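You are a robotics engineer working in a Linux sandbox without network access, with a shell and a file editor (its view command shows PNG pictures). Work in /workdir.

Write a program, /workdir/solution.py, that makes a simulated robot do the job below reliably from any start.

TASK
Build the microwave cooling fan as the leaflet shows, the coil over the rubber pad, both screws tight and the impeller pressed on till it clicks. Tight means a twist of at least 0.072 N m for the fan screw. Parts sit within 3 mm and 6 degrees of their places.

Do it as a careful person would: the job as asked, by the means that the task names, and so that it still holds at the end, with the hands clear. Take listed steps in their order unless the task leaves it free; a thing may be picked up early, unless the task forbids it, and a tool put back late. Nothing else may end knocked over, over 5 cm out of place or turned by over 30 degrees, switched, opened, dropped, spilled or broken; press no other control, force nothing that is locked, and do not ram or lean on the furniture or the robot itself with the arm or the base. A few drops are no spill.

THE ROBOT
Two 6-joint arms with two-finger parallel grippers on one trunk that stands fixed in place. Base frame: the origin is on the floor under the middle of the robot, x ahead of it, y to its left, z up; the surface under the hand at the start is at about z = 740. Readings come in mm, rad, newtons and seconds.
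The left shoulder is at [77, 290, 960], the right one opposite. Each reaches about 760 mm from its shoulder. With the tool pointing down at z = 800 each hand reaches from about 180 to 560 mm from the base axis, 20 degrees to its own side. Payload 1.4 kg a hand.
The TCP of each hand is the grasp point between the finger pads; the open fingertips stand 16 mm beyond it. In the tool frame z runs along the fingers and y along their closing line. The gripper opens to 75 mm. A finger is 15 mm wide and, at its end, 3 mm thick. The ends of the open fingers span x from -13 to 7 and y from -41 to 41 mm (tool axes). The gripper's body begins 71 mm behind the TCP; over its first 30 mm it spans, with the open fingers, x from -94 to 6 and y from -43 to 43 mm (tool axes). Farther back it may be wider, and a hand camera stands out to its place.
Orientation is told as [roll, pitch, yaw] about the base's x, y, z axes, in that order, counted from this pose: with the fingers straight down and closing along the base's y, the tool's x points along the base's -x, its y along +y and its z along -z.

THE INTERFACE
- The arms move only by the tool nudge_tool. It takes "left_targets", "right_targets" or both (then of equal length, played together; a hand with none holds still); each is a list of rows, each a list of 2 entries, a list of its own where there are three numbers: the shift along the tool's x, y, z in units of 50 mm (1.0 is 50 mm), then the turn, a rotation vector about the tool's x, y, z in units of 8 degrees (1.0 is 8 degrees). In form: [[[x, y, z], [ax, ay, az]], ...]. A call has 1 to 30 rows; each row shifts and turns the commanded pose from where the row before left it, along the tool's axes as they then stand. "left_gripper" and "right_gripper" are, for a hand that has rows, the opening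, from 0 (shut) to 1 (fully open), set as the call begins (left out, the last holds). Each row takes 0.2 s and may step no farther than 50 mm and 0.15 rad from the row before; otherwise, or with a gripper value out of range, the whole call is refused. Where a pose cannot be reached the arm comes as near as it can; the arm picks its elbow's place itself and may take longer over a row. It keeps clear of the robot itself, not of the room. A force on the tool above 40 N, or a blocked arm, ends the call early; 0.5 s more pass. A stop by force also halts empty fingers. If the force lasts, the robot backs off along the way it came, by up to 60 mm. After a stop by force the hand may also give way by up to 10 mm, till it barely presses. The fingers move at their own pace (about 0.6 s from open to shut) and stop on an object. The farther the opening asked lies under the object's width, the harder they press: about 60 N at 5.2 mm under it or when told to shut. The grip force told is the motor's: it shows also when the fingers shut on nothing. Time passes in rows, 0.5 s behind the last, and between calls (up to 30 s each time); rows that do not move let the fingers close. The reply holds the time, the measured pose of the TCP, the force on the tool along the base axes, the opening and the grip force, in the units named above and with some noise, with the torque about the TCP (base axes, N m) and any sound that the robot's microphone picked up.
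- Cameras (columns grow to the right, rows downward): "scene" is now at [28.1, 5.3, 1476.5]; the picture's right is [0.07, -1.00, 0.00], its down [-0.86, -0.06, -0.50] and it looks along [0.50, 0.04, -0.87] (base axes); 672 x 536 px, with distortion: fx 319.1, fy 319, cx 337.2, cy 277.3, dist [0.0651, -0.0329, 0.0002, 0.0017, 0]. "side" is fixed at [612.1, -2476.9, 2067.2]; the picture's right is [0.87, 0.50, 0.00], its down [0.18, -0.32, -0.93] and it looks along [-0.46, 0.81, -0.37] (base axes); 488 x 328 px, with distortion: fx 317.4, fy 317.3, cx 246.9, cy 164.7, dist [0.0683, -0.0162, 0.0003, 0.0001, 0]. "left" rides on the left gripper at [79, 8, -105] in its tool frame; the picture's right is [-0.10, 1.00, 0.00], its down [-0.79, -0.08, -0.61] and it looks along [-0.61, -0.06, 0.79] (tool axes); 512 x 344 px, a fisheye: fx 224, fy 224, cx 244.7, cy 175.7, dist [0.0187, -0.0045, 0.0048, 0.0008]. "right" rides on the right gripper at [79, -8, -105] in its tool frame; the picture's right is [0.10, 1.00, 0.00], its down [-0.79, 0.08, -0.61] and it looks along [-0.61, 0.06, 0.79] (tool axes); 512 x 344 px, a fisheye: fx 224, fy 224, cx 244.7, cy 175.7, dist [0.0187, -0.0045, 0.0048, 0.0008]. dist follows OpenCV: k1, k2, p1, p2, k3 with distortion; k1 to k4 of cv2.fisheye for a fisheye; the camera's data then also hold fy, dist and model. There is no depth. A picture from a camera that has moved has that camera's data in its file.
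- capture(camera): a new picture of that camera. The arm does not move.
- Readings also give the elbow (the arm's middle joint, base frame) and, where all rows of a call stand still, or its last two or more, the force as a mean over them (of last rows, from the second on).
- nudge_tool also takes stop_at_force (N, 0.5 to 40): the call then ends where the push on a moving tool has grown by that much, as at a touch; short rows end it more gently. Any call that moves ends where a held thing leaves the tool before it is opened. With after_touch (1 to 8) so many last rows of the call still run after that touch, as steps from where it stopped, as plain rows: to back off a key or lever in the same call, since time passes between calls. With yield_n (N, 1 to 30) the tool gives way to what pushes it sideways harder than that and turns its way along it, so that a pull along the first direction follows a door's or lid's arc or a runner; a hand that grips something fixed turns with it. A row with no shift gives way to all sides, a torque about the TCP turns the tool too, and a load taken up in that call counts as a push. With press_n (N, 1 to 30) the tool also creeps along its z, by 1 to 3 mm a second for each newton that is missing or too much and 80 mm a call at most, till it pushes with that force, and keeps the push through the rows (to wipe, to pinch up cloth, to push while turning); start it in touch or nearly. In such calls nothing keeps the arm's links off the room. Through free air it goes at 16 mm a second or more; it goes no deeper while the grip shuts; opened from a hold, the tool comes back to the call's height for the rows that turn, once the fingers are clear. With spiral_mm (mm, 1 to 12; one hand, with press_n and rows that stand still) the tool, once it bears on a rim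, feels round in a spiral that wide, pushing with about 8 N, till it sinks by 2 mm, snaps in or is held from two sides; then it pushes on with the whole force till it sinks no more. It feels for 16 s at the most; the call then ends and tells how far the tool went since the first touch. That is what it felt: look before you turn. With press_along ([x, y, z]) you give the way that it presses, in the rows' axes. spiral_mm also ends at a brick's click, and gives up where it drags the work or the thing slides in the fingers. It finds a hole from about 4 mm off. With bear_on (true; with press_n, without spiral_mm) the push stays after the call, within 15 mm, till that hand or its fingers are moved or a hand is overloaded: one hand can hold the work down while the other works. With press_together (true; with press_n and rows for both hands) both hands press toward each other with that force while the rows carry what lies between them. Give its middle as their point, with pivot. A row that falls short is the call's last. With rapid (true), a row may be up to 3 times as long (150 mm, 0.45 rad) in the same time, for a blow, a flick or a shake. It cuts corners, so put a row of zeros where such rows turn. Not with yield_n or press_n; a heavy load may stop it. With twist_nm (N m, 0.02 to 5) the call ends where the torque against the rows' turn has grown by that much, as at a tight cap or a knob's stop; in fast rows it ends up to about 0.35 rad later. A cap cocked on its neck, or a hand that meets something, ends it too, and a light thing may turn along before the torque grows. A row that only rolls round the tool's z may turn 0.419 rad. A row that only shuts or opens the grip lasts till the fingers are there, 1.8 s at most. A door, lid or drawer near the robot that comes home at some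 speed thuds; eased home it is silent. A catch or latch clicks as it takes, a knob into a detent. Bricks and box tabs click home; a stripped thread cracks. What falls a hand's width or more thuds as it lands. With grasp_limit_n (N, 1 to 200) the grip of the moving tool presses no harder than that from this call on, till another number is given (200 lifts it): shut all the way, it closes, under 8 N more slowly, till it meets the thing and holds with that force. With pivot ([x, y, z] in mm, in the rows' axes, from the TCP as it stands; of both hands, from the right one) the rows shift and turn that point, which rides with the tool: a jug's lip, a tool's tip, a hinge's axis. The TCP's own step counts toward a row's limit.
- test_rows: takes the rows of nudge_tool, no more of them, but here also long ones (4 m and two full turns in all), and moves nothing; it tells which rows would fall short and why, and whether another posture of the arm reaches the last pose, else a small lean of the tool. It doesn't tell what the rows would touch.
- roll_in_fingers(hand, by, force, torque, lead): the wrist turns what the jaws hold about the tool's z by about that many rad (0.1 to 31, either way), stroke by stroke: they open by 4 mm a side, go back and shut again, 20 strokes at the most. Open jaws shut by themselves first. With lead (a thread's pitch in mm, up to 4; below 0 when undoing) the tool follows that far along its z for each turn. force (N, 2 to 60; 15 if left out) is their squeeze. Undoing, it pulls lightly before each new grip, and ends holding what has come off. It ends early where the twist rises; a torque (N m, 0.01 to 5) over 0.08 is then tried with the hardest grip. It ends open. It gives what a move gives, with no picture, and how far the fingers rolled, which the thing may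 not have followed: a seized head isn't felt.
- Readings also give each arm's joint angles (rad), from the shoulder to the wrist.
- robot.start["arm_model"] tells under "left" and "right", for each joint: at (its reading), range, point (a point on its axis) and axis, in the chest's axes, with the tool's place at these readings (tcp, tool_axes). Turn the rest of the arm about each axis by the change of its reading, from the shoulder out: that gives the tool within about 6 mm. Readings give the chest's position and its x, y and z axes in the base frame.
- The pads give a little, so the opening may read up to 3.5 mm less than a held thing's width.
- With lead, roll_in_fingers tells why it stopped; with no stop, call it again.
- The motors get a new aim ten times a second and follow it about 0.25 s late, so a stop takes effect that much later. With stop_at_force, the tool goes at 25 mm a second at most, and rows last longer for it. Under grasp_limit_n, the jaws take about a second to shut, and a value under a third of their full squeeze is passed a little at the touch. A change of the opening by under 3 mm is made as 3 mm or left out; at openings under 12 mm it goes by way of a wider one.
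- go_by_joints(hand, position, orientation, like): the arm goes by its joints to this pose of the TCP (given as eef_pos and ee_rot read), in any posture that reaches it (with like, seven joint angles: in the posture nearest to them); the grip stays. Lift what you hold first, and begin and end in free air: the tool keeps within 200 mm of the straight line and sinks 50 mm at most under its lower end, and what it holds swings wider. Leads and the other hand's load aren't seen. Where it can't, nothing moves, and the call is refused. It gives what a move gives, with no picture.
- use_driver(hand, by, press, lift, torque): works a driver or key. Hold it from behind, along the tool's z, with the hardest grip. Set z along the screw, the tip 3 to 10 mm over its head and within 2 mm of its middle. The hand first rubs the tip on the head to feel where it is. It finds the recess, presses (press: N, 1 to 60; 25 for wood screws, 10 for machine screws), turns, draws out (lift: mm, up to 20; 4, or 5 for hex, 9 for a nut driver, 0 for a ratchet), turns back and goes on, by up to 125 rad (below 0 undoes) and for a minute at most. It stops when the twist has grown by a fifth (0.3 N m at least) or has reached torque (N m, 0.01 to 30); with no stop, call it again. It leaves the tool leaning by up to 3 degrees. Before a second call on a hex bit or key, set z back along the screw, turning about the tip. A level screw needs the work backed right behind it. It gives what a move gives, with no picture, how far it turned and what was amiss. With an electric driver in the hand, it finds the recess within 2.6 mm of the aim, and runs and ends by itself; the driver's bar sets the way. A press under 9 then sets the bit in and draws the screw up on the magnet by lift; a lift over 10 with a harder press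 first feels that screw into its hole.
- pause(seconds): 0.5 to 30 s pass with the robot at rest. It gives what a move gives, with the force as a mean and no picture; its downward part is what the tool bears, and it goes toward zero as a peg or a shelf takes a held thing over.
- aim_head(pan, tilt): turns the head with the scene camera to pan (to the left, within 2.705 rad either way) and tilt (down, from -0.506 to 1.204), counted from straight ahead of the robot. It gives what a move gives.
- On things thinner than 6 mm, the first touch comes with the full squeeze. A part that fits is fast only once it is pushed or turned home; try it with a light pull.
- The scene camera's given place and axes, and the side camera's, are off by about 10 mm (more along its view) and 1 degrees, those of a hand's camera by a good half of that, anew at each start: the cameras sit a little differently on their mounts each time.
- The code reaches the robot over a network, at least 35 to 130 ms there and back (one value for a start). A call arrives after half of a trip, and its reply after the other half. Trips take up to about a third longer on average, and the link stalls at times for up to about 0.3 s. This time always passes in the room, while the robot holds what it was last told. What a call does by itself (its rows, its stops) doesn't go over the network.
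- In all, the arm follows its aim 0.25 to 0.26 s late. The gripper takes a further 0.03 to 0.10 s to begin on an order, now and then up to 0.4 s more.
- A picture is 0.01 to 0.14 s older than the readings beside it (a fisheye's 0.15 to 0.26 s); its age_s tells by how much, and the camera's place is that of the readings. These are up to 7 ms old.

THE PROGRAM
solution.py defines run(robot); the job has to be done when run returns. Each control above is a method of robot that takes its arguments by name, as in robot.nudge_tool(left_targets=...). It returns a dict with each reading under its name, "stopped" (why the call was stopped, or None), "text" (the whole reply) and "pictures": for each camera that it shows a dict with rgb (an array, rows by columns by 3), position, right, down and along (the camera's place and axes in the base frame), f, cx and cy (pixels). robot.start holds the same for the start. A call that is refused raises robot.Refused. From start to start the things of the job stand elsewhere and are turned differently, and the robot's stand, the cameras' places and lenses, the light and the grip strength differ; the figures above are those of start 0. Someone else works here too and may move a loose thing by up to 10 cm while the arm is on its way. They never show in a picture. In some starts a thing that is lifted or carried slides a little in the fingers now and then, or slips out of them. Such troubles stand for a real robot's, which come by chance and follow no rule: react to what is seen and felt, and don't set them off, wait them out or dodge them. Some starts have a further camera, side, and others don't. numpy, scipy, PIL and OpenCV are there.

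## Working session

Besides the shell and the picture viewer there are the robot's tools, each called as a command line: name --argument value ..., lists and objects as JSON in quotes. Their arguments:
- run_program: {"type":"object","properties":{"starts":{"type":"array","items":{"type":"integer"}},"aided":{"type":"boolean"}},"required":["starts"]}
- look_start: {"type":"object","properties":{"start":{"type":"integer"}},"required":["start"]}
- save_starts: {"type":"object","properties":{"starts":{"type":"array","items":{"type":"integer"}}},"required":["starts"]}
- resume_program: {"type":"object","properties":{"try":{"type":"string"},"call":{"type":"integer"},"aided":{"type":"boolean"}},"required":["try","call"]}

Start 0 reads:
t: 0.0
left_eef_pos: [312.2, 131.6, 964.8]
left_ee_rot: [0.014, -0.017, -0.007]
left_ft_force: [-0.8, 0.1, 0.0]
left_moment: [-0.01, -0.03, 0.04]
left_gripper_width: 75.1
left_gripper_force: 0.0
left_joint angles: [0.527, 0.255, 0.0, 1.595, 1.285, 1.592, 0.52]
left_elbow: [135.0, 255.9, 1214.9]
right_eef_pos: [257.3, -471.3, 963.5]
right_ee_rot: [0.016, 0.014, -0.016]
right_ft_force: [0.3, -1.3, -0.3]
right_moment: [-0.01, 0.01, 0.04]
right_gripper_width: 75.1
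right_gripper_force: 0.1
right_joint angles: [-0.621, 0.112, 0.0, 1.775, 1.274, 1.566, -0.607]
right_elbow: [100.0, -328.8, 1222.0]
chest position: [-0.0, 0.1, 960.1]
chest axes: [[1.0, -0.0004, 0.0], [0.0004, 1.0, 0.0], [0.0, 0.0, 1.0]]
head pan, tilt: [0.072, 1.047]
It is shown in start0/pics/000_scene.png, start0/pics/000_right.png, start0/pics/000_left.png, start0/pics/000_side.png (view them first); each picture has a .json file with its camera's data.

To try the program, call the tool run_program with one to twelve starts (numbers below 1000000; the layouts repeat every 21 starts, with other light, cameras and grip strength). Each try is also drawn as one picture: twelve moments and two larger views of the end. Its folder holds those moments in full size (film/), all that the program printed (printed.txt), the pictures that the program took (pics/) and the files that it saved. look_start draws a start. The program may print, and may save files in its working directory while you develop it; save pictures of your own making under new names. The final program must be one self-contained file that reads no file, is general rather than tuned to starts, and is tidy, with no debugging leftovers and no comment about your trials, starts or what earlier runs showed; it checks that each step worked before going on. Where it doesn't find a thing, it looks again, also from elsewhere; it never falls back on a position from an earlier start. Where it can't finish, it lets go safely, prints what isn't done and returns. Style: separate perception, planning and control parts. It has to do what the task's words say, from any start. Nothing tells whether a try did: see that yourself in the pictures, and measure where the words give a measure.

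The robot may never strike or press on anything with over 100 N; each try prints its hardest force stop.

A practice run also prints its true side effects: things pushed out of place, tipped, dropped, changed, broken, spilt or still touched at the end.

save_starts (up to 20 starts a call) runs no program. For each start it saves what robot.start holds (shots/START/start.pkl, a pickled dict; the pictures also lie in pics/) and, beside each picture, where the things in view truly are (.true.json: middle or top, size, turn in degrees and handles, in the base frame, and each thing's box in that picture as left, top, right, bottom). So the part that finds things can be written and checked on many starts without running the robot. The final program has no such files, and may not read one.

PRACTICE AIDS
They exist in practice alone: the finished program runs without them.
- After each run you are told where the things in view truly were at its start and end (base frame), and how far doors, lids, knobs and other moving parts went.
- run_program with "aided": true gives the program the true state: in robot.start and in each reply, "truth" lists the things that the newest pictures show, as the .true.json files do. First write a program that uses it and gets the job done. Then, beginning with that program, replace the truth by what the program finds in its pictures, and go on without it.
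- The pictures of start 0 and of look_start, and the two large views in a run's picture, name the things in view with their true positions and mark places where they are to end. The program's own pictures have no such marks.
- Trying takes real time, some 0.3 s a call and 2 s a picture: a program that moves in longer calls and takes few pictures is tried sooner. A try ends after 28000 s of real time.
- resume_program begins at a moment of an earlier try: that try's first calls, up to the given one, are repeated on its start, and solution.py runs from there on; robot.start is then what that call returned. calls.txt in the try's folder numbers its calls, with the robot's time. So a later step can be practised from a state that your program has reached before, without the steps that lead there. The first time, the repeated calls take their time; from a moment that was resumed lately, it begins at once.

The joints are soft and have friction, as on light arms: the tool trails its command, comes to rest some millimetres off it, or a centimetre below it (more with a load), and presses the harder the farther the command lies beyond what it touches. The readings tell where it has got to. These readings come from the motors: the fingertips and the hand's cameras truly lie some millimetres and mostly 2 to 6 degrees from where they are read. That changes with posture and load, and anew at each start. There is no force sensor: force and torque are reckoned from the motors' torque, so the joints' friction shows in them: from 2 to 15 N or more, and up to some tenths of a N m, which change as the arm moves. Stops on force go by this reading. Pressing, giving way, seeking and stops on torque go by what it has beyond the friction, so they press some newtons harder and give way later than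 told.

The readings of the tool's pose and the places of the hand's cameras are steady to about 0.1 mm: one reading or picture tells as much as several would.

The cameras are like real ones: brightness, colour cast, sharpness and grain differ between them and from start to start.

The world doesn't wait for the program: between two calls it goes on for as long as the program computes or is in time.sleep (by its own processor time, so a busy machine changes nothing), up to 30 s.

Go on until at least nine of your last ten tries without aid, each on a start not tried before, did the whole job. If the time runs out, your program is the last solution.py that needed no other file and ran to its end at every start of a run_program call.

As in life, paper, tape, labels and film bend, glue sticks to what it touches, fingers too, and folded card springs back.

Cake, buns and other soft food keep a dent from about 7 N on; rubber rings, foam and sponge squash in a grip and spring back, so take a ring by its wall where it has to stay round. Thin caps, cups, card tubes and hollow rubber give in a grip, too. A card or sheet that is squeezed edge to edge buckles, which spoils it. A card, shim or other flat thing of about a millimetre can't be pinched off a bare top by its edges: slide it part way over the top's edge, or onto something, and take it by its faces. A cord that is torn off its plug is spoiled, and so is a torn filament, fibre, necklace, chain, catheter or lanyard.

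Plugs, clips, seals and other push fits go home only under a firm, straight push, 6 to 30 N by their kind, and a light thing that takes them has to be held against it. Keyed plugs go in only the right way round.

```bash
cd /workdir; ls -laR . | head -60; cat start0/pics/*.json | head -150; nproc; free -g
```

```text
.:
total 16
drwxr-xr-x  4 agent agent 4096 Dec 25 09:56 .
drwxr-xr-x 22 root  root  4096 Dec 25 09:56 ..
drwxr-xr-x  2 agent agent 4096 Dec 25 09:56 pics
drwxr-xr-x  3 agent agent 4096 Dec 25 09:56 start0

./pics:
total 8
drwxr-xr-x 2 agent agent 4096 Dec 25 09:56 .
drwxr-xr-x 4 agent agent 4096 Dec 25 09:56 ..

./start0:
total 12
drwxr-xr-x 3 agent agent 4096 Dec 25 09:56 .
drwxr-xr-x 4 agent agent 4096 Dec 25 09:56 ..
drwxr-xr-x 2 agent agent 4096 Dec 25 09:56 pics

./start0/pics:
total 1228
drwxr-xr-x 2 agent agent   4096 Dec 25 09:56 .
drwxr-xr-x 3 agent agent   4096 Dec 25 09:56 ..
-rw-r--r-- 1 agent agent    272 Jan  1  1970 000_left.json
-rw-r--r-- 1 agent agent 287903 Jan  1  1970 000_left.png
-rw-r--r-- 1 agent agent    273 Jan  1  1970 000_right.json
-rw-r--r-- 1 agent agent 235440 Jan  1  1970 000_right.png
-rw-r--r-- 1 agent agent    271 Jan  1  1970 000_scene.json
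-rw-r--r-- 1 agent agent 451252 Jan  1  1970 000_scene.png
-rw-r--r-- 1 agent agent    273 Jan  1  1970 000_side.json
-rw-r--r-- 1 agent agent 246614 Jan  1  1970 000_side.png
{"position": [230.4, 137.7, 1068.6], "right": [0.1054, 0.9943, 0.0156], "down": [0.7743, -0.0919, 0.6261], "along": [0.624, -0.0539, -0.7796], "f": 224.0, "cx": 244.7, "cy": 175.7, "fy": 224.0, "dist": [0.0187, -0.0045, 0.0048, 0.0008], "model": "fisheye", "age_s": 0.214}{"position": [180.2, -479.9, 1068.5], "right": [-0.0819, 0.9965, 0.0157], "down": [0.7954, 0.0559, 0.6035], "along": [0.6005, 0.0619, -0.7972], "f": 224.0, "cx": 244.7, "cy": 175.7, "fy": 224.0, "dist": [0.0187, -0.0045, 0.0048, 0.0008], "model": "fisheye", "age_s": 0.202}{"position": [28.1, 5.3, 1476.5], "right": [0.0711, -0.9975, 0.0], "down": [-0.8636, -0.0616, -0.5004], "along": [0.4991, 0.0356, -0.8658], "f": 319.1, "cx": 337.2, "cy": 277.3, "fy": 319.0, "dist": [0.0651, -0.0329, 0.0002, 0.0017, 0], "model": "radial", "age_s": 0.029}{"position": [612.1, -2476.9, 2067.2], "right": [0.8684, 0.4958, 0.0], "down": [0.1847, -0.3235, -0.928], "along": [-0.4601, 0.806, -0.3725], "f": 317.4, "cx": 246.9, "cy": 164.7, "fy": 317.3, "dist": [0.0683, -0.0162, 0.0003, 0.0001, 0], "model": "radial", "age_s": 0.106}2
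               total        used        free      shared  buff/cache   available
Mem:               3           0           3           0           0           3
Swap:              0           0           0
```

View /workdir/start0/pics/000_scene.png

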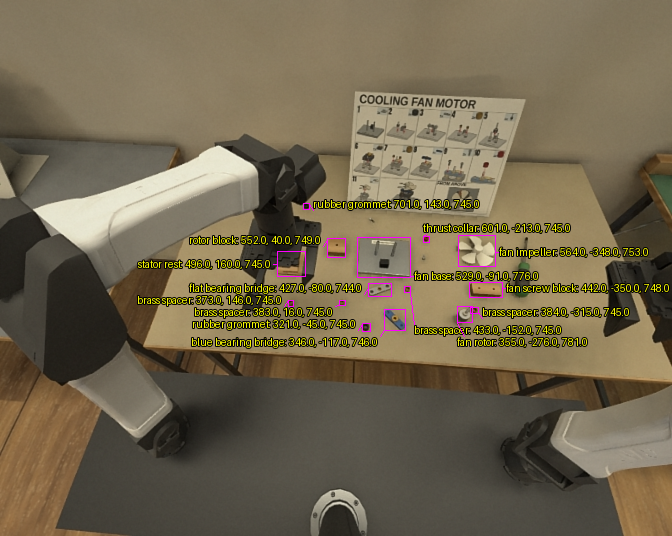

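View /workdir/start0/pics/000_right.png

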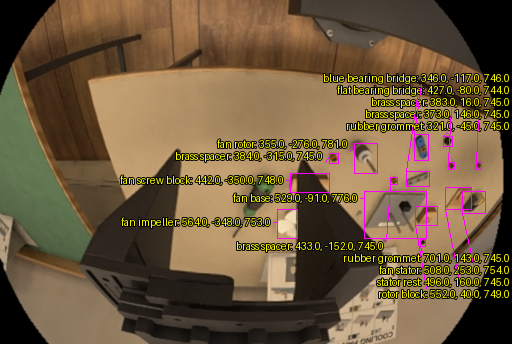

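View /workdir/start0/pics/000_left.png

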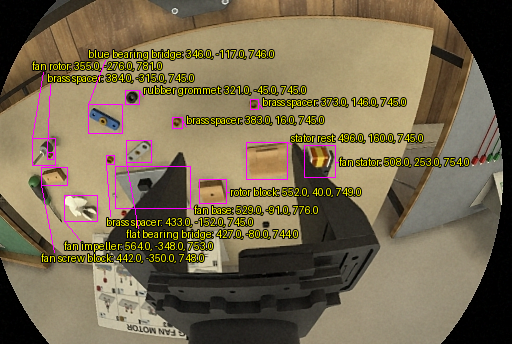

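View /workdir/start0/pics/000_side.png

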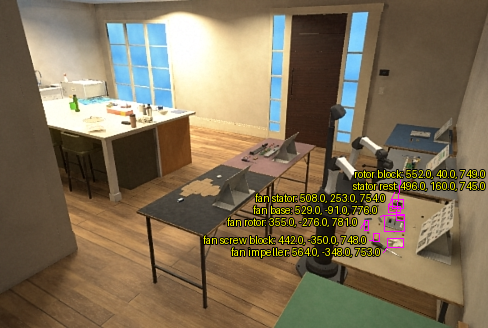

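save_starts --starts '[0,1,2,3,4,5,6,7,8,9,10,11,12,13,14,15,16,17,18,19]'

```text
shots/0: start.pkl, pics/000_scene.true.json, pics/000_right.true.json, pics/000_left.true.json, pics/000_side.true.json
shots/1: start.pkl, pics/000_scene.true.json, pics/000_right.true.json, pics/000_left.true.json, pics/000_side.true.json
shots/2: start.pkl, pics/000_scene.true.json, pics/000_right.true.json, pics/000_left.true.json, pics/000_side.true.json
shots/3: start.pkl, pics/000_scene.true.json, pics/000_right.true.json, pics/000_left.true.json, pics/000_side.true.json
shots/4: start.pkl, pics/000_scene.true.json, pics/000_right.true.json, pics/000_left.true.json, pics/000_side.true.json
shots/5: start.pkl, pics/000_scene.true.json, pics/000_right.true.json, pics/000_left.true.json, pics/000_side.true.json
shots/6: start.pkl, pics/000_scene.true.json, pics/000_right.true.json, pics/000_left.true.json, pics/000_side.true.json
shots/7: start.pkl, pics/000_scene.true.json, pics/000_right.true.json, pics/000_left.true.json, pics/000_side.true.json
shots/8: start.pkl, pics/000_scene.true.json, pics/000_right.true.json, pics/000_left.true.json, pics/000_side.true.json
shots/9: start.pkl, pics/000_scene.true.json, pics/000_right.true.json, pics/000_left.true.json, pics/000_side.true.json
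shots/10: start.pkl, pics/000_scene.true.json, pics/000_right.true.json, pics/000_left.true.json, pics/000_side.true.json
shots/11: start.pkl, pics/000_scene.true.json, pics/000_right.true.json, pics/000_left.true.json, pics/000_side.true.json
shots/12: start.pkl, pics/000_scene.true.json, pics/000_right.true.json, pics/000_left.true.json, pics/000_side.true.json
shots/13: start.pkl, pics/000_scene.true.json, pics/000_right.true.json, pics/000_left.true.json, pics/000_side.true.json
shots/14: start.pkl, pics/000_scene.true.json, pics/000_right.true.json, pics/000_left.true.json, pics/000_side.true.json
shots/15: start.pkl, pics/000_scene.true.json, pics/000_right.true.json, pics/000_left.true.json, pics/000_side.true.json
shots/16: start.pkl, pics/000_scene.true.json, pics/000_right.true.json, pics/000_left.true.json, pics/000_side.true.json
shots/17: start.pkl, pics/000_scene.true.json, pics/000_right.true.json, pics/000_left.true.json, pics/000_side.true.json
shots/18: start.pkl, pics/000_scene.true.json, pics/000_right.true.json, pics/000_left.true.json, pics/000_side.true.json
shots/19: start.pkl, pics/000_scene.true.json, pics/000_right.true.json, pics/000_left.true.json, pics/000_side.true.json
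```

look_start --start 1

```text
t: 0.0
left_eef_pos: [304.2, 133.9, 967.5]
left_ee_rot: [-0.026, -0.011, -0.016]
left_ft_force: [0.6, 0.1, -0.3]
left_moment: [0.0, 0.04, 0.01]
left_gripper_width: 75.1
left_gripper_force: 0.1
left_joint angles: [0.515, 0.211, 0.0, 1.639, 1.269, 1.553, 0.499]
left_elbow: [125.9, 263.1, 1218.1]
right_eef_pos: [274.6, -446.0, 990.6]
right_ee_rot: [-0.009, 0.012, -0.014]
right_ft_force: [1.3, 0.7, -0.6]
right_moment: [-0.03, -0.01, 0.0]
right_gripper_width: 75.1
right_gripper_force: 0.0
right_joint angles: [-0.508, 0.101, 0.0, 1.679, 1.368, 1.583, -0.494]
right_elbow: [101.0, -323.1, 1223.1]
chest position: [-0.1, -0.0, 959.9]
chest axes: [[1.0, -0.0004, 0.0], [0.0004, 1.0, 0.0], [0.0, 0.0, 1.0]]
head pan, tilt: [0.002, 1.105]
pictures: runs/002_start1/pics/000_scene.png, runs/002_start1/pics/000_right.png, runs/002_start1/pics/000_left.png, runs/002_start1/pics/000_side.png
```

```bash
cd /workdir; ls -R shots/0; cat shots/0/pics/000_scene.true.json; echo; python3 -c "
import pickle
d=pickle.load(open('shots/0/start.pkl','rb'))
for k,v in d.items():
    if k=='pictures':
        for c,p in v.items():
            print(c,{a:(b.shape if a=='rgb' else b) for a,b in p.items()})
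    else: print(k,repr(v))
"; python3 -V; pip list 2>/dev/null
```

```text
shots/0:
pics
start.pkl

shots/0/pics:
000_left.json
000_left.png
000_left.true.json
000_right.json
000_right.png
000_right.true.json
000_scene.json
000_scene.png
000_scene.true.json
000_side.json
000_side.png
000_side.true.json
{"time_s": 0.0, "things": [{"name": "fan base", "centre": [529.0, -91.0, 776.0], "size": [140.0, 115.0, 72.0], "yaw": 88.0, "tilt": 0, "foot_top_z": [740.0, 812.0], "box": [357, 237, 410, 277]}, {"name": "rubber grommet", "centre": [321.0, -45.0, 745.0], "size": [18.0, 18.0, 10.0], "yaw": 178.0, "tilt": 0, "foot_top_z": [740.0, 750.0], "box": [362, 323, 370, 331]}, {"name": "brass spacer", "centre": [433.0, -152.0, 745.0], "size": [14.0, 14.0, 10.0], "yaw": -34.0, "tilt": 0, "foot_top_z": [740.0, 750.0], "box": [404, 286, 410, 292]}, {"name": "brass spacer", "centre": [373.0, 146.0, 745.0], "size": [14.0, 14.0, 10.0], "yaw": -84.0, "tilt": 0, "foot_top_z": [740.0, 750.0], "box": [288, 300, 293, 306]}, {"name": "rubber grommet", "centre": [701.0, 143.0, 745.0], "size": [18.0, 18.0, 10.0], "yaw": 179.0, "tilt": 0, "foot_top_z": [740.0, 750.0], "box": [303, 203, 309, 209]}, {"name": "brass spacer", "centre": [384.0, -315.0, 745.0], "size": [14.0, 14.0, 10.0], "yaw": 168.0, "tilt": 0, "foot_top_z": [740.0, 750.0], "box": [470, 307, 478, 313]}, {"name": "brass spacer", "centre": [383.0, 16.0, 745.0], "size": [14.0, 14.0, 10.0], "yaw": 168.0, "tilt": 0, "foot_top_z": [740.0, 750.0], "box": [339, 300, 345, 305]}, {"name": "flat bearing bridge", "centre": [427.0, -80.0, 744.0], "size": [61.0, 18.0, 8.0], "yaw": 115.0, "tilt": 0, "foot_top_z": [740.0, 748.0], "box": [368, 283, 391, 296]}, {"name": "fan rotor", "centre": [355.0, -276.0, 781.0], "size": [27.0, 27.0, 82.0], "yaw": -178.0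, "tilt": 0, "foot_top_z": [740.0, 821.0], "box": [457, 306, 472, 322]}, {"name": "fan stator", "centre": [508.0, 253.0, 754.0], "size": [59.0, 69.0, 30.0], "yaw": 85.0, "tilt": 8, "foot_top_z": [734.0, 774.0]}, {"name": "blue bearing bridge", "centre": [346.0, -117.0, 746.0], "size": [61.0, 18.0, 12.0], "yaw": 45.0, "tilt": 0, "foot_top_z": [740.0, 752.0], "box": [384, 309, 405, 330]}, {"name": "thrust collar", "centre": [601.0, -213.0, 745.0], "size": [14.0, 14.0, 10.0], "yaw": 164.0, "tilt": 0, "foot_top_z": [740.0, 750.0], "box": [423, 236, 429, 242]}, {"name": "fan impeller", "centre": [564.0, -348.0, 753.0], "size": [97.0, 97.0, 26.0], "yaw": -85.0, "tilt": 0, "foot_top_z": [740.0, 766.0], "box": [458, 235, 495, 266]}, {"name": "stator rest", "centre": [496.0, 160.0, 745.0], "size": [72.0, 76.0, 11.0], "yaw": -90.0, "tilt": 0, "foot_top_z": [740.0, 751.0], "box": [277, 251, 305, 276]}, {"name": "fan screw block", "centre": [442.0, -350.0, 748.0], "size": [70.0, 32.0, 16.0], "yaw": -90.0, "tilt": 0, "foot_top_z": [740.0, 756.0], "box": [469, 282, 502, 297]}, {"name": "rotor block", "centre": [552.0, 40.0, 749.0], "size": [48.0, 48.0, 19.0], "yaw": -90.0, "tilt": 0, "foot_top_z": [740.0, 759.0], "box": [327, 238, 345, 257]}]}
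stopped None
text 't: 0.0\nleft_eef_pos: [312.2, 131.6, 964.8]\nleft_ee_rot: [0.014, -0.017, -0.007]\nleft_ft_force: [-0.8, 0.1, 0.0]\nleft_moment: [-0.01, -0.03, 0.04]\nleft_gripper_width: 75.1\nleft_gripper_force: 0.0\nleft_joint angles: [0.527, 0.255, 0.0, 1.595, 1.285, 1.592, 0.52]\nleft_elbow: [135.0, 255.9, 1214.9]\nright_eef_pos: [257.3, -471.3, 963.5]\nright_ee_rot: [0.016, 0.014, -0.016]\nright_ft_force: [0.3, -1.3, -0.3]\nright_moment: [-0.01, 0.01, 0.04]\nright_gripper_width: 75.1\nright_gripper_force: 0.1\nright_joint angles: [-0.621, 0.112, 0.0, 1.775, 1.274, 1.566, -0.607]\nright_elbow: [100.0, -328.8, 1222.0]\nchest position: [-0.0, 0.1, 960.1]\nchest axes: [[1.0, -0.0004, 0.0], [0.0004, 1.0, 0.0], [0.0, 0.0, 1.0]]\nhead pan, tilt: [0.072, 1.047]'
t 0.0
left_eef_pos [312.2, 131.6, 964.8]
left_ee_rot [0.014, -0.017, -0.007]
left_ft_force [-0.8, 0.1, 0.0]
left_moment [-0.01, -0.03, 0.04]
left_gripper_width 75.1
left_gripper_force 0.0
left_joint angles [0.527, 0.255, 0.0, 1.595, 1.285, 1.592, 0.52]
left_elbow [135.0, 255.9, 1214.9]
right_eef_pos [257.3, -471.3, 963.5]
right_ee_rot [0.016, 0.014, -0.016]
right_ft_force [0.3, -1.3, -0.3]
right_moment [-0.01, 0.01, 0.04]
right_gripper_width 75.1
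right_gripper_force 0.1
right_joint angles [-0.621, 0.112, 0.0, 1.775, 1.274, 1.566, -0.607]
right_elbow [100.0, -328.8, 1222.0]
chest position [-0.0, 0.1, 960.1]
chest axes [[1.0, -0.0004, 0.0], [0.0004, 1.0, 0.0], [0.0, 0.0, 1.0]]
head pan, tilt [0.072, 1.047]
scene {'position': array([  28.1,    5.3, 1476.5]), 'right': array([ 0.0711, -0.9975,  0.    ]), 'down': array([-0.8636, -0.0616, -0.5004]), 'along': array([ 0.4991,  0.0356, -0.8658]), 'f': 319.1, 'cx': 337.2, 'cy': 277.3, 'fy': 319.0, 'dist': array([ 0.0651, -0.0329,  0.0002,  0.0017,  0.    ]), 'model': 'radial', 'age_s': 0.029, 'rgb': (536, 672, 3)}
right {'position': array([ 180.2, -479.9, 1068.5]), 'right': array([-0.0819,  0.9965,  0.0157]), 'down': array([0.7954, 0.0559, 0.6035]), 'along': array([ 0.6005,  0.0619, -0.7972]), 'f': 224.0, 'cx': 244.7, 'cy': 175.7, 'fy': 224.0, 'dist': array([ 0.0187, -0.0045,  0.0048,  0.0008]), 'model': 'fisheye', 'age_s': 0.202, 'rgb': (344, 512, 3)}
left {'position': array([ 230.4,  137.7, 1068.6]), 'right': array([0.1054, 0.9943, 0.0156]), 'down': array([ 0.7743, -0.0919,  0.6261]), 'along': array([ 0.624 , -0.0539, -0.7796]), 'f': 224.0, 'cx': 244.7, 'cy': 175.7, 'fy': 224.0, 'dist': array([ 0.0187, -0.0045,  0.0048,  0.0008]), 'model': 'fisheye', 'age_s': 0.214, 'rgb': (344, 512, 3)}
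side {'position': array([  612.1, -2476.9,  2067.2]), 'right': array([0.8684, 0.4958, 0.    ]), 'down': array([ 0.1847, -0.3235, -0.928 ]), 'along': array([-0.4601,  0.806 , -0.3725]), 'f': 317.4, 'cx': 246.9, 'cy': 164.7, 'fy': 317.3, 'dist': array([ 0.0683, -0.0162,  0.0003,  0.0001,  0.    ]), 'model': 'radial', 'age_s': 0.106, 'rgb': (328, 488, 3)}
arm_model {'left': {'at': [0.52779, 0.25447, 0.0, 1.59436, 1.28404, 1.59244, 0.52046], 'range': [[-2.58309, 3.01942], [-1.53589, 2.05949], [0.0, 0.0], [0.03491, 3.05433], [-1.53589, 1.53589], [0.03491, 3.10669], [-2.05949, 2.05949]], 'point': [[60.0, 300.0, -40.9], [77.3, 289.9, 0.0], [77.3, 289.9, 0.0], [134.7, 256.4, 255.5], [352.4, 129.5, 245.9], [387.1, 109.3, 172.3], [353.6, 129.7, 136.7]], 'axis': [[0.0, 0.0, -1.0], [0.5037, 0.8639, 0.0], [0.0, 0.0, 0.0], [0.5037, 0.8639, 0.0], [0.5037, 0.8639, 0.0], [0.8639, -0.5037, 0.0087], [-0.0184, -0.0144, 0.9997]], 'slides': [False, False, False, False, False, False, False], 'tcp': [312.1, 131.9, 4.9], 'tool_axes': [[-0.9998, 0.0074, -0.0183], [0.0071, 0.9999, 0.0145], [0.0184, 0.0144, -0.9997]]}, 'right': {'at': [-0.62134, 0.11188, 0.0, 1.77535, 1.27444, 1.56591, -0.60668], 'range': [[-2.58309, 3.01942], [-1.53589, 2.05949], [0.0, 0.0], [0.03491, 3.05433], [-1.53589, 1.53589], [0.03491, 3.10669], [-2.05949, 2.05949]], 'point': [[60.0, -300.0, -40.9], [76.3, -311.6, 0.0], [76.3, -311.6, 0.0], [100.2, -328.8, 262.4], [304.7, -475.2, 243.2], [335.6, -497.3, 168.4], [303.1, -473.8, 133.9]], 'axis': [[0.0, 0.0, 1.0], [0.5821, 0.8131, 0.0], [0.0, 0.0, 0.0], [0.5821, 0.8131, 0.0], [0.5821, 0.8131, 0.0], [-0.813, 0.582, 0.02], [-0.0134, 0.0156, -0.9998]], 'slides': [False, False, False, False, False, False, False], 'tcp': [257.3, -471.1, 3.5], 'tool_axes': [[-0.9998, 0.0146, 0.0136],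 [0.0148, 0.9998, 0.0154], [-0.0134, 0.0156, -0.9998]]}}
Python 3.13.15
```

View /workdir/runs/002_start1/pics/000_scene.png

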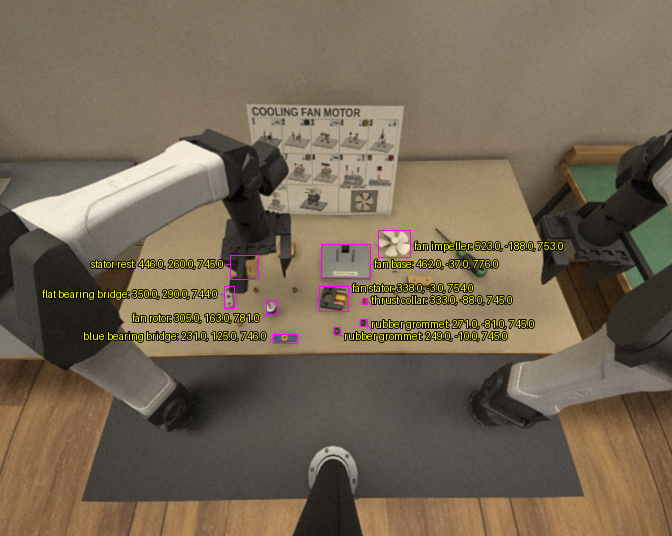

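```bash
cd /workdir; mkdir -p v; python3 -c "
import cv2,json,glob
for s in range(20):
    T={}
    for c in ['scene','left','right','side']:
        try: t=json.load(open(f'shots/{s}/pics/000_{c}.true.json'))['things']
        except: continue
        for x in t: T[(x['name'],tuple(x['centre']))]=x
    print('---',s)
    for k in sorted(T): 
        x=T[k]; print('  ',x['name'],x['centre'],x['size'],x['yaw'],x['tilt'],x['foot_top_z'],[ (a,b) for a,b in x.items() if a not in ('name','centre','size','yaw','tilt','foot_top_z','box')])
" | head -90
python3 -c "
import cv2
im=cv2.imread('shots/0/pics/000_scene.png')
cv2.imwrite('v/a.png',cv2.resize(im[80:350,260:560],None,fx=4,fy=4,interpolation=cv2.INTER_CUBIC))
import numpy, scipy; print(cv2.__version__, numpy.__version__, scipy.__version__)
"; which gcc g++ cc clang; python3 -c "import pkgutil; print([m.name for m in pkgutil.iter_modules() if 'site-packages' in str(getattr(m.module_finder,'path',''))])"
```

```text
--- 0
   blue bearing bridge [346.0, -117.0, 746.0] [61.0, 18.0, 12.0] 45.0 0 [740.0, 752.0] []
   brass spacer [373.0, 146.0, 745.0] [14.0, 14.0, 10.0] -84.0 0 [740.0, 750.0] []
   brass spacer [383.0, 16.0, 745.0] [14.0, 14.0, 10.0] 168.0 0 [740.0, 750.0] []
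   brass spacer [384.0, -315.0, 745.0] [14.0, 14.0, 10.0] 168.0 0 [740.0, 750.0] []
   brass spacer [433.0, -152.0, 745.0] [14.0, 14.0, 10.0] -34.0 0 [740.0, 750.0] []
   fan base [529.0, -91.0, 776.0] [140.0, 115.0, 72.0] 88.0 0 [740.0, 812.0] []
   fan impeller [564.0, -348.0, 753.0] [97.0, 97.0, 26.0] -85.0 0 [740.0, 766.0] []
   fan rotor [355.0, -276.0, 781.0] [27.0, 27.0, 82.0] -178.0 0 [740.0, 821.0] []
   fan screw block [442.0, -350.0, 748.0] [70.0, 32.0, 16.0] -90.0 0 [740.0, 756.0] []
   fan stator [508.0, 253.0, 754.0] [59.0, 69.0, 30.0] 85.0 8 [734.0, 774.0] []
   flat bearing bridge [427.0, -80.0, 744.0] [61.0, 18.0, 8.0] 115.0 0 [740.0, 748.0] []
   rotor block [552.0, 40.0, 749.0] [48.0, 48.0, 19.0] -90.0 0 [740.0, 759.0] []
   rubber grommet [321.0, -45.0, 745.0] [18.0, 18.0, 10.0] 178.0 0 [740.0, 750.0] []
   rubber grommet [701.0, 143.0, 745.0] [18.0, 18.0, 10.0] 179.0 0 [740.0, 750.0] []
   stator rest [496.0, 160.0, 745.0] [72.0, 76.0, 11.0] -90.0 0 [740.0, 751.0] []
   thrust collar [601.0, -213.0, 745.0] [14.0, 14.0, 10.0] 164.0 0 [740.0, 750.0] []
--- 1
   blue bearing bridge [231.0, 125.0, 746.0] [61.0, 18.0, 12.0] -88.0 0 [740.0, 752.0] []
   brass spacer [272.0, 249.0, 745.0] [14.0, 14.0, 10.0] 45.0 0 [740.0, 750.0] []
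   brass spacer [360.0, -179.0, 745.0] [14.0, 14.0, 10.0] -62.0 0 [740.0, 750.0] []
   brass spacer [370.0, 108.0, 745.0] [14.0, 14.0, 10.0] 52.0 0 [740.0, 750.0] []
   brass spacer [370.0, 218.0, 745.0] [14.0, 14.0, 10.0] 91.0 0 [740.0, 750.0] []
   fan base [462.0, -37.0, 776.0] [140.0, 115.0, 72.0] -91.0 0 [740.0, 812.0] []
   fan impeller [523.0, -188.0, 753.0] [97.0, 97.0, 26.0] 81.0 0 [740.0, 766.0] []
   fan rotor [305.0, 163.0, 781.0] [27.0, 27.0, 82.0] 53.0 0 [740.0, 821.0] []
   fan screw [369.0, -134.0, 744.0] [9.0, 9.0, 18.0] -176.0 79 [737.0, 750.0] []
   fan screw [428.0, -185.0, 744.0] [9.0, 9.0, 18.0] 96.0 79 [737.0, 750.0] []
   fan stator [338.0, -3.0, 754.0] [59.0, 69.0, 30.0] 166.0 8 [734.0, 774.0] []
   flat bearing bridge [350.0, 290.0, 744.0] [61.0, 18.0, 8.0] -164.0 0 [740.0, 748.0] []
   rubber grommet [249.0, -10.0, 745.0] [18.0, 18.0, 10.0] -174.0 0 [740.0, 750.0] []
   rubber grommet [271.0, -81.0, 745.0] [18.0, 18.0, 10.0] -16.0 0 [740.0, 750.0] []
   stator rest [446.0, 260.0, 745.0] [72.0, 76.0, 11.0] -90.0 0 [740.0, 751.0] []
   thrust collar [333.0, -88.0, 745.0] [14.0, 14.0, 10.0] -10.0 0 [740.0, 750.0] []
--- 2
   blue bearing bridge [641.0, -70.0, 746.0] [61.0, 18.0, 12.0] -64.0 0 [740.0, 752.0] []
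   brass spacer [381.0, -130.0, 745.0] [14.0, 14.0, 10.0] 8.0 0 [740.0, 750.0] []
   brass spacer [424.0, -120.0, 745.0] [14.0, 14.0, 10.0] 161.0 0 [740.0, 750.0] []
   brass spacer [479.0, 84.0, 745.0] [14.0, 14.0, 10.0] -156.0 0 [740.0, 750.0] []
   brass spacer [623.0, 304.0, 745.0] [14.0, 14.0, 10.0] -89.0 0 [740.0, 750.0] []
   fan base [528.0, -120.0, 776.0] [140.0, 115.0, 72.0] 75.0 0 [740.0, 812.0] []
   fan impeller [597.0, -295.0, 753.0] [97.0, 97.0, 26.0] -63.0 0 [740.0, 766.0] []
   fan rotor [466.0, 155.0, 781.0] [27.0, 27.0, 82.0] 77.0 0 [740.0, 821.0] []
   fan screw block [492.0, -300.0, 748.0] [70.0, 32.0, 16.0] -90.0 0 [740.0, 756.0] []
   fan stator [381.0, 238.0, 754.0] [59.0, 69.0, 30.0] -5.0 8 [734.0, 774.0] []
   flat bearing bridge [352.0, 19.0, 744.0] [61.0, 18.0, 8.0] -178.0 0 [740.0, 748.0] []
   rotor block [602.0, 90.0, 749.0] [48.0, 48.0, 19.0] -90.0 0 [740.0, 759.0] []
   rubber grommet [412.0, -14.0, 745.0] [18.0, 18.0, 10.0] -179.0 0 [740.0, 750.0] []
   rubber grommet [608.0, 36.0, 745.0] [18.0, 18.0, 10.0] 70.0 0 [740.0, 750.0] []
   stator rest [546.0, 210.0, 745.0] [72.0, 76.0, 11.0] -90.0 0 [740.0, 751.0] []
   thrust collar [349.0, -39.0, 745.0] [14.0, 14.0, 10.0] 50.0 0 [740.0, 750.0] []
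--- 3
   blue bearing bridge [403.0, -116.0, 746.0] [61.0, 18.0, 12.0] -20.0 0 [740.0, 752.0] []
   brass spacer [309.0, -1.0, 745.0] [14.0, 14.0, 10.0] -4.0 0 [740.0, 750.0] []
   brass spacer [490.0, -131.0, 745.0] [14.0, 14.0, 10.0] -111.0 0 [740.0, 750.0] []
   brass spacer [573.0, 8.0, 745.0] [14.0, 14.0, 10.0] -78.0 0 [740.0, 750.0] []
   fan base [467.0, 5.0, 776.0] [140.0, 115.0, 72.0] -104.0 0 [740.0, 812.0] []
   fan impeller [539.0, -234.0, 753.0] [97.0, 97.0, 26.0] -12.0 0 [740.0, 766.0] []
   fan rotor [618.0, 49.0, 781.0] [27.0, 27.0, 82.0] 17.0 0 [740.0, 821.0] []
   fan screw [326.0, -118.0, 744.0] [9.0, 9.0, 18.0] 144.0 79 [737.0, 750.0] []
   fan screw block [442.0, -250.0, 748.0] [70.0, 32.0, 16.0] -90.0 0 [740.0, 756.0] []
   fan stator [469.0, 292.0, 758.0] [59.0, 69.0, 30.0] -36.0 5 [739.0, 777.0] []
   flat bearing bridge [386.0, 345.0, 744.0] [61.0, 18.0, 8.0] -15.0 0 [740.0, 748.0] []
   green screwdriver [424.0, -402.0, 755.0] [204.0, 34.0, 31.0] 25.0 0 [740.0, 771.0] [('handles', [[373.0, -426.0, 755.0]])]
   rotor block [552.0, 140.0, 749.0] [48.0, 48.0, 19.0] -90.0 0 [740.0, 759.0] []
   rubber grommet [421.0, 165.0, 745.0] [18.0, 18.0, 10.0] 102.0 0 [740.0, 750.0] []
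   rubber grommet [524.0, -150.0, 745.0] [18.0, 18.0, 10.0] 86.0 0 [740.0, 750.0] []
   stator rest [486.0, 249.0, 745.0] [72.0, 76.0, 11.0] -89.0 0 [740.0, 751.0] []
--- 4
   blue bearing bridge [267.0, -149.0, 746.0] [61.0, 18.0, 12.0] -120.0 0 [740.0, 752.0] []
   brass spacer [293.0, -72.0, 745.0] [14.0, 14.0, 10.0] 43.0 0 [740.0, 750.0] []
   brass spacer [541.0, -1.0, 745.0] [14.0, 14.0, 10.0] -63.0 0 [740.0, 750.0] []
   fan base [453.0, -78.0, 776.0] [140.0, 115.0, 72.0] -136.0 0 [740.0, 812.0] []
   fan impeller [391.0, -223.0, 753.0] [97.0, 97.0, 26.0] -29.0 0 [740.0, 766.0] []
   fan rotor [373.0, 31.0, 781.0] [27.0, 27.0, 82.0] 97.0 0 [740.0, 821.0] []
   fan screw [318.0, 70.0, 744.0] [9.0, 9.0, 18.0] -2.0 79 [737.0, 750.0] []
   fan screw block [277.0, -206.0, 748.0] [70.0, 32.0, 16.0] -135.0 0 [740.0, 756.0] []
   fan stator [608.0, 232.0, 754.0] [59.0, 69.0, 30.0] -71.0 8 [734.0, 774.0] []
   flat bearing bridge [437.0, 172.0, 744.0] [61.0, 18.0, 8.0] 40.0 0 [740.0, 748.0] []
   green screwdriver [269.0, -360.0, 755.0] [204.0, 34.0, 31.0] -19.0 0 [740.0, 771.0] [('handles', [[216.0, -341.0, 755.0]])]
   leaflet [621.0, -277.0, 873.0] [420.0, 193.0, 265.0] -140.0 0 [740.0, 1005.0] []
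   rotor block [631.0, -8.0, 749.0] [48.0, 48.0, 19.0] -135.0 0 [740.0, 759.0] []
   rubber grommet [518.0, 126.0, 745.0] [18.0, 18.0, 10.0] -144.0 0 [740.0, 750.0] []
   rubber grommet [528.0, 200.0, 745.0] [18.0, 18.0, 10.0] -42.0 0 [740.0, 750.0] []
   thrust collar [526.0, 59.0, 745.0] [14.0, 14.0, 10.0] 84.0 0 [740.0, 750.0] []
--- 5
   blue bearing bridge [254.0, -133.0, 746.0] [61.0, 18.0, 12.0] 23.0 0 [740.0, 752.0] []
   brass spacer [537.0, 193.0, 745.0] [14.0, 14.0, 10.0] -80.0 0 [740.0, 750.0] []
   brass spacer [549.0, -170.0, 745.0] [14.0, 14.0, 10.0] -168.0 0 [740.0, 750.0] []
   brass spacer [559.0, 126.0, 745.0] [14.0, 14.0, 10.0] 35.0 0 [740.0, 750.0] []
4.12.0 2.3.5 1.16.1
['OpenGL', 'PIL', 'absl', 'etils', 'fsspec', 'glfw', 'importlib_resources', 'mujoco', 'numpy', 'scipy', 'typing_extensions', 'zipp']Traceback (most recent call last):
  File "<string>", line 11, in <module>
    x=T[k]; print('  ',x['name'],x['centre'],x['size'],x['yaw'],x['tilt'],x['foot_top_z'],[ (a,b) for a,b in x.items() if a not in ('name','centre','size','yaw','tilt','foot_top_z','box')])
            ~~~~~^^^^^^^^^^^^^^^^^^^^^^^^^^^^^^^^^^^^^^^^^^^^^^^^^^^^^^^^^^^^^^^^^^^^^^^^^^^^^^^^^^^^^^^^^^^^^^^^^^^^^^^^^^^^^^^^^^^^^^^^^^^^^^^^^^^^^^^^^^^^^^^^^^^^^^^^^^^^^^^^^^^^^^^^^^^^
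BrokenPipeError: [Errno 32] Broken pipe
which: no gcc in (/usr/local/sbin:/usr/local/bin:/usr/sbin:/usr/bin:/sbin:/bin)
which: no g++ in (/usr/local/sbin:/usr/local/bin:/usr/sbin:/usr/bin:/sbin:/bin)
which: no cc in (/usr/local/sbin:/usr/local/bin:/usr/sbin:/usr/bin:/sbin:/bin)
which: no clang in (/usr/local/sbin:/usr/local/bin:/usr/sbin:/usr/bin:/sbin:/bin)
```

View /workdir/v/a.png

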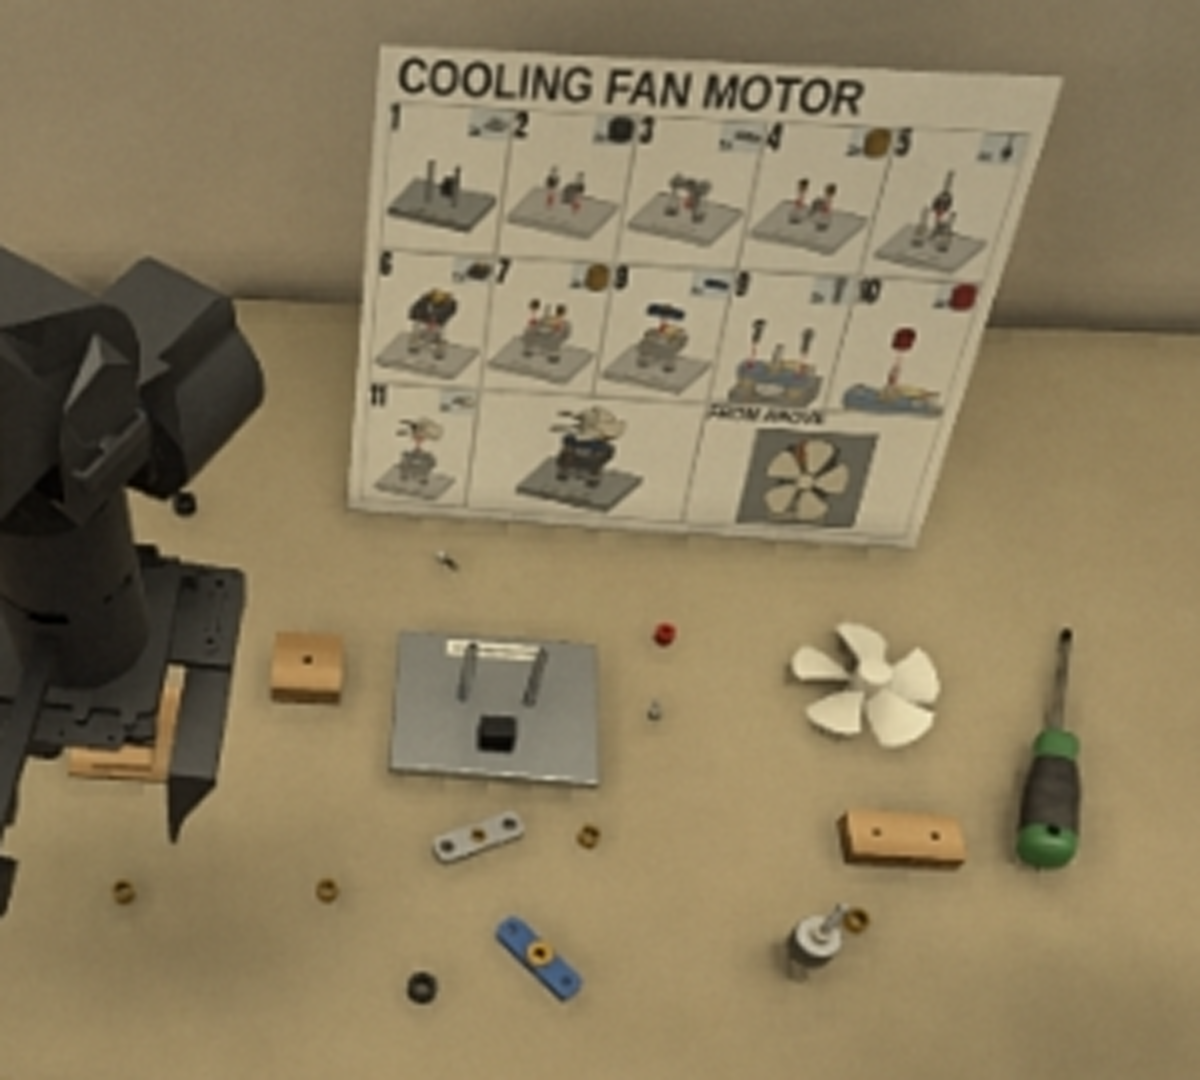

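```bash
cd /workdir; python3 -c "
import cv2,numpy as np
for k in range(0,20,4):
    ims=[]
    for s in range(k,k+4):
        im=cv2.imread(f'shots/{s}/pics/000_scene.png'); 
        h,w=im.shape[:2]
        print(s,im.shape)
        im=cv2.resize(im[int(h*.12):int(h*.78),int(w*.2):int(w*.95)],(1000,700),interpolation=cv2.INTER_CUBIC)
        cv2.putText(im,str(s),(10,30),0,1,(0,0,255),2)
        ims.append(im)
    cv2.imwrite(f'v/m{k}.png',np.vstack([np.hstack(ims[:2]),np.hstack(ims[2:])]))
"
```

```text
0 (536, 672, 3)
1 (536, 672, 3)
2 (536, 672, 3)
3 (536, 672, 3)
4 (536, 672, 3)
5 (536, 672, 3)
6 (536, 672, 3)
7 (536, 672, 3)
8 (536, 672, 3)
9 (536, 672, 3)
10 (536, 672, 3)
11 (536, 672, 3)
12 (536, 672, 3)
13 (536, 672, 3)
14 (536, 672, 3)
15 (536, 672, 3)
16 (536, 672, 3)
17 (536, 672, 3)
18 (536, 672, 3)
19 (536, 672, 3)
```

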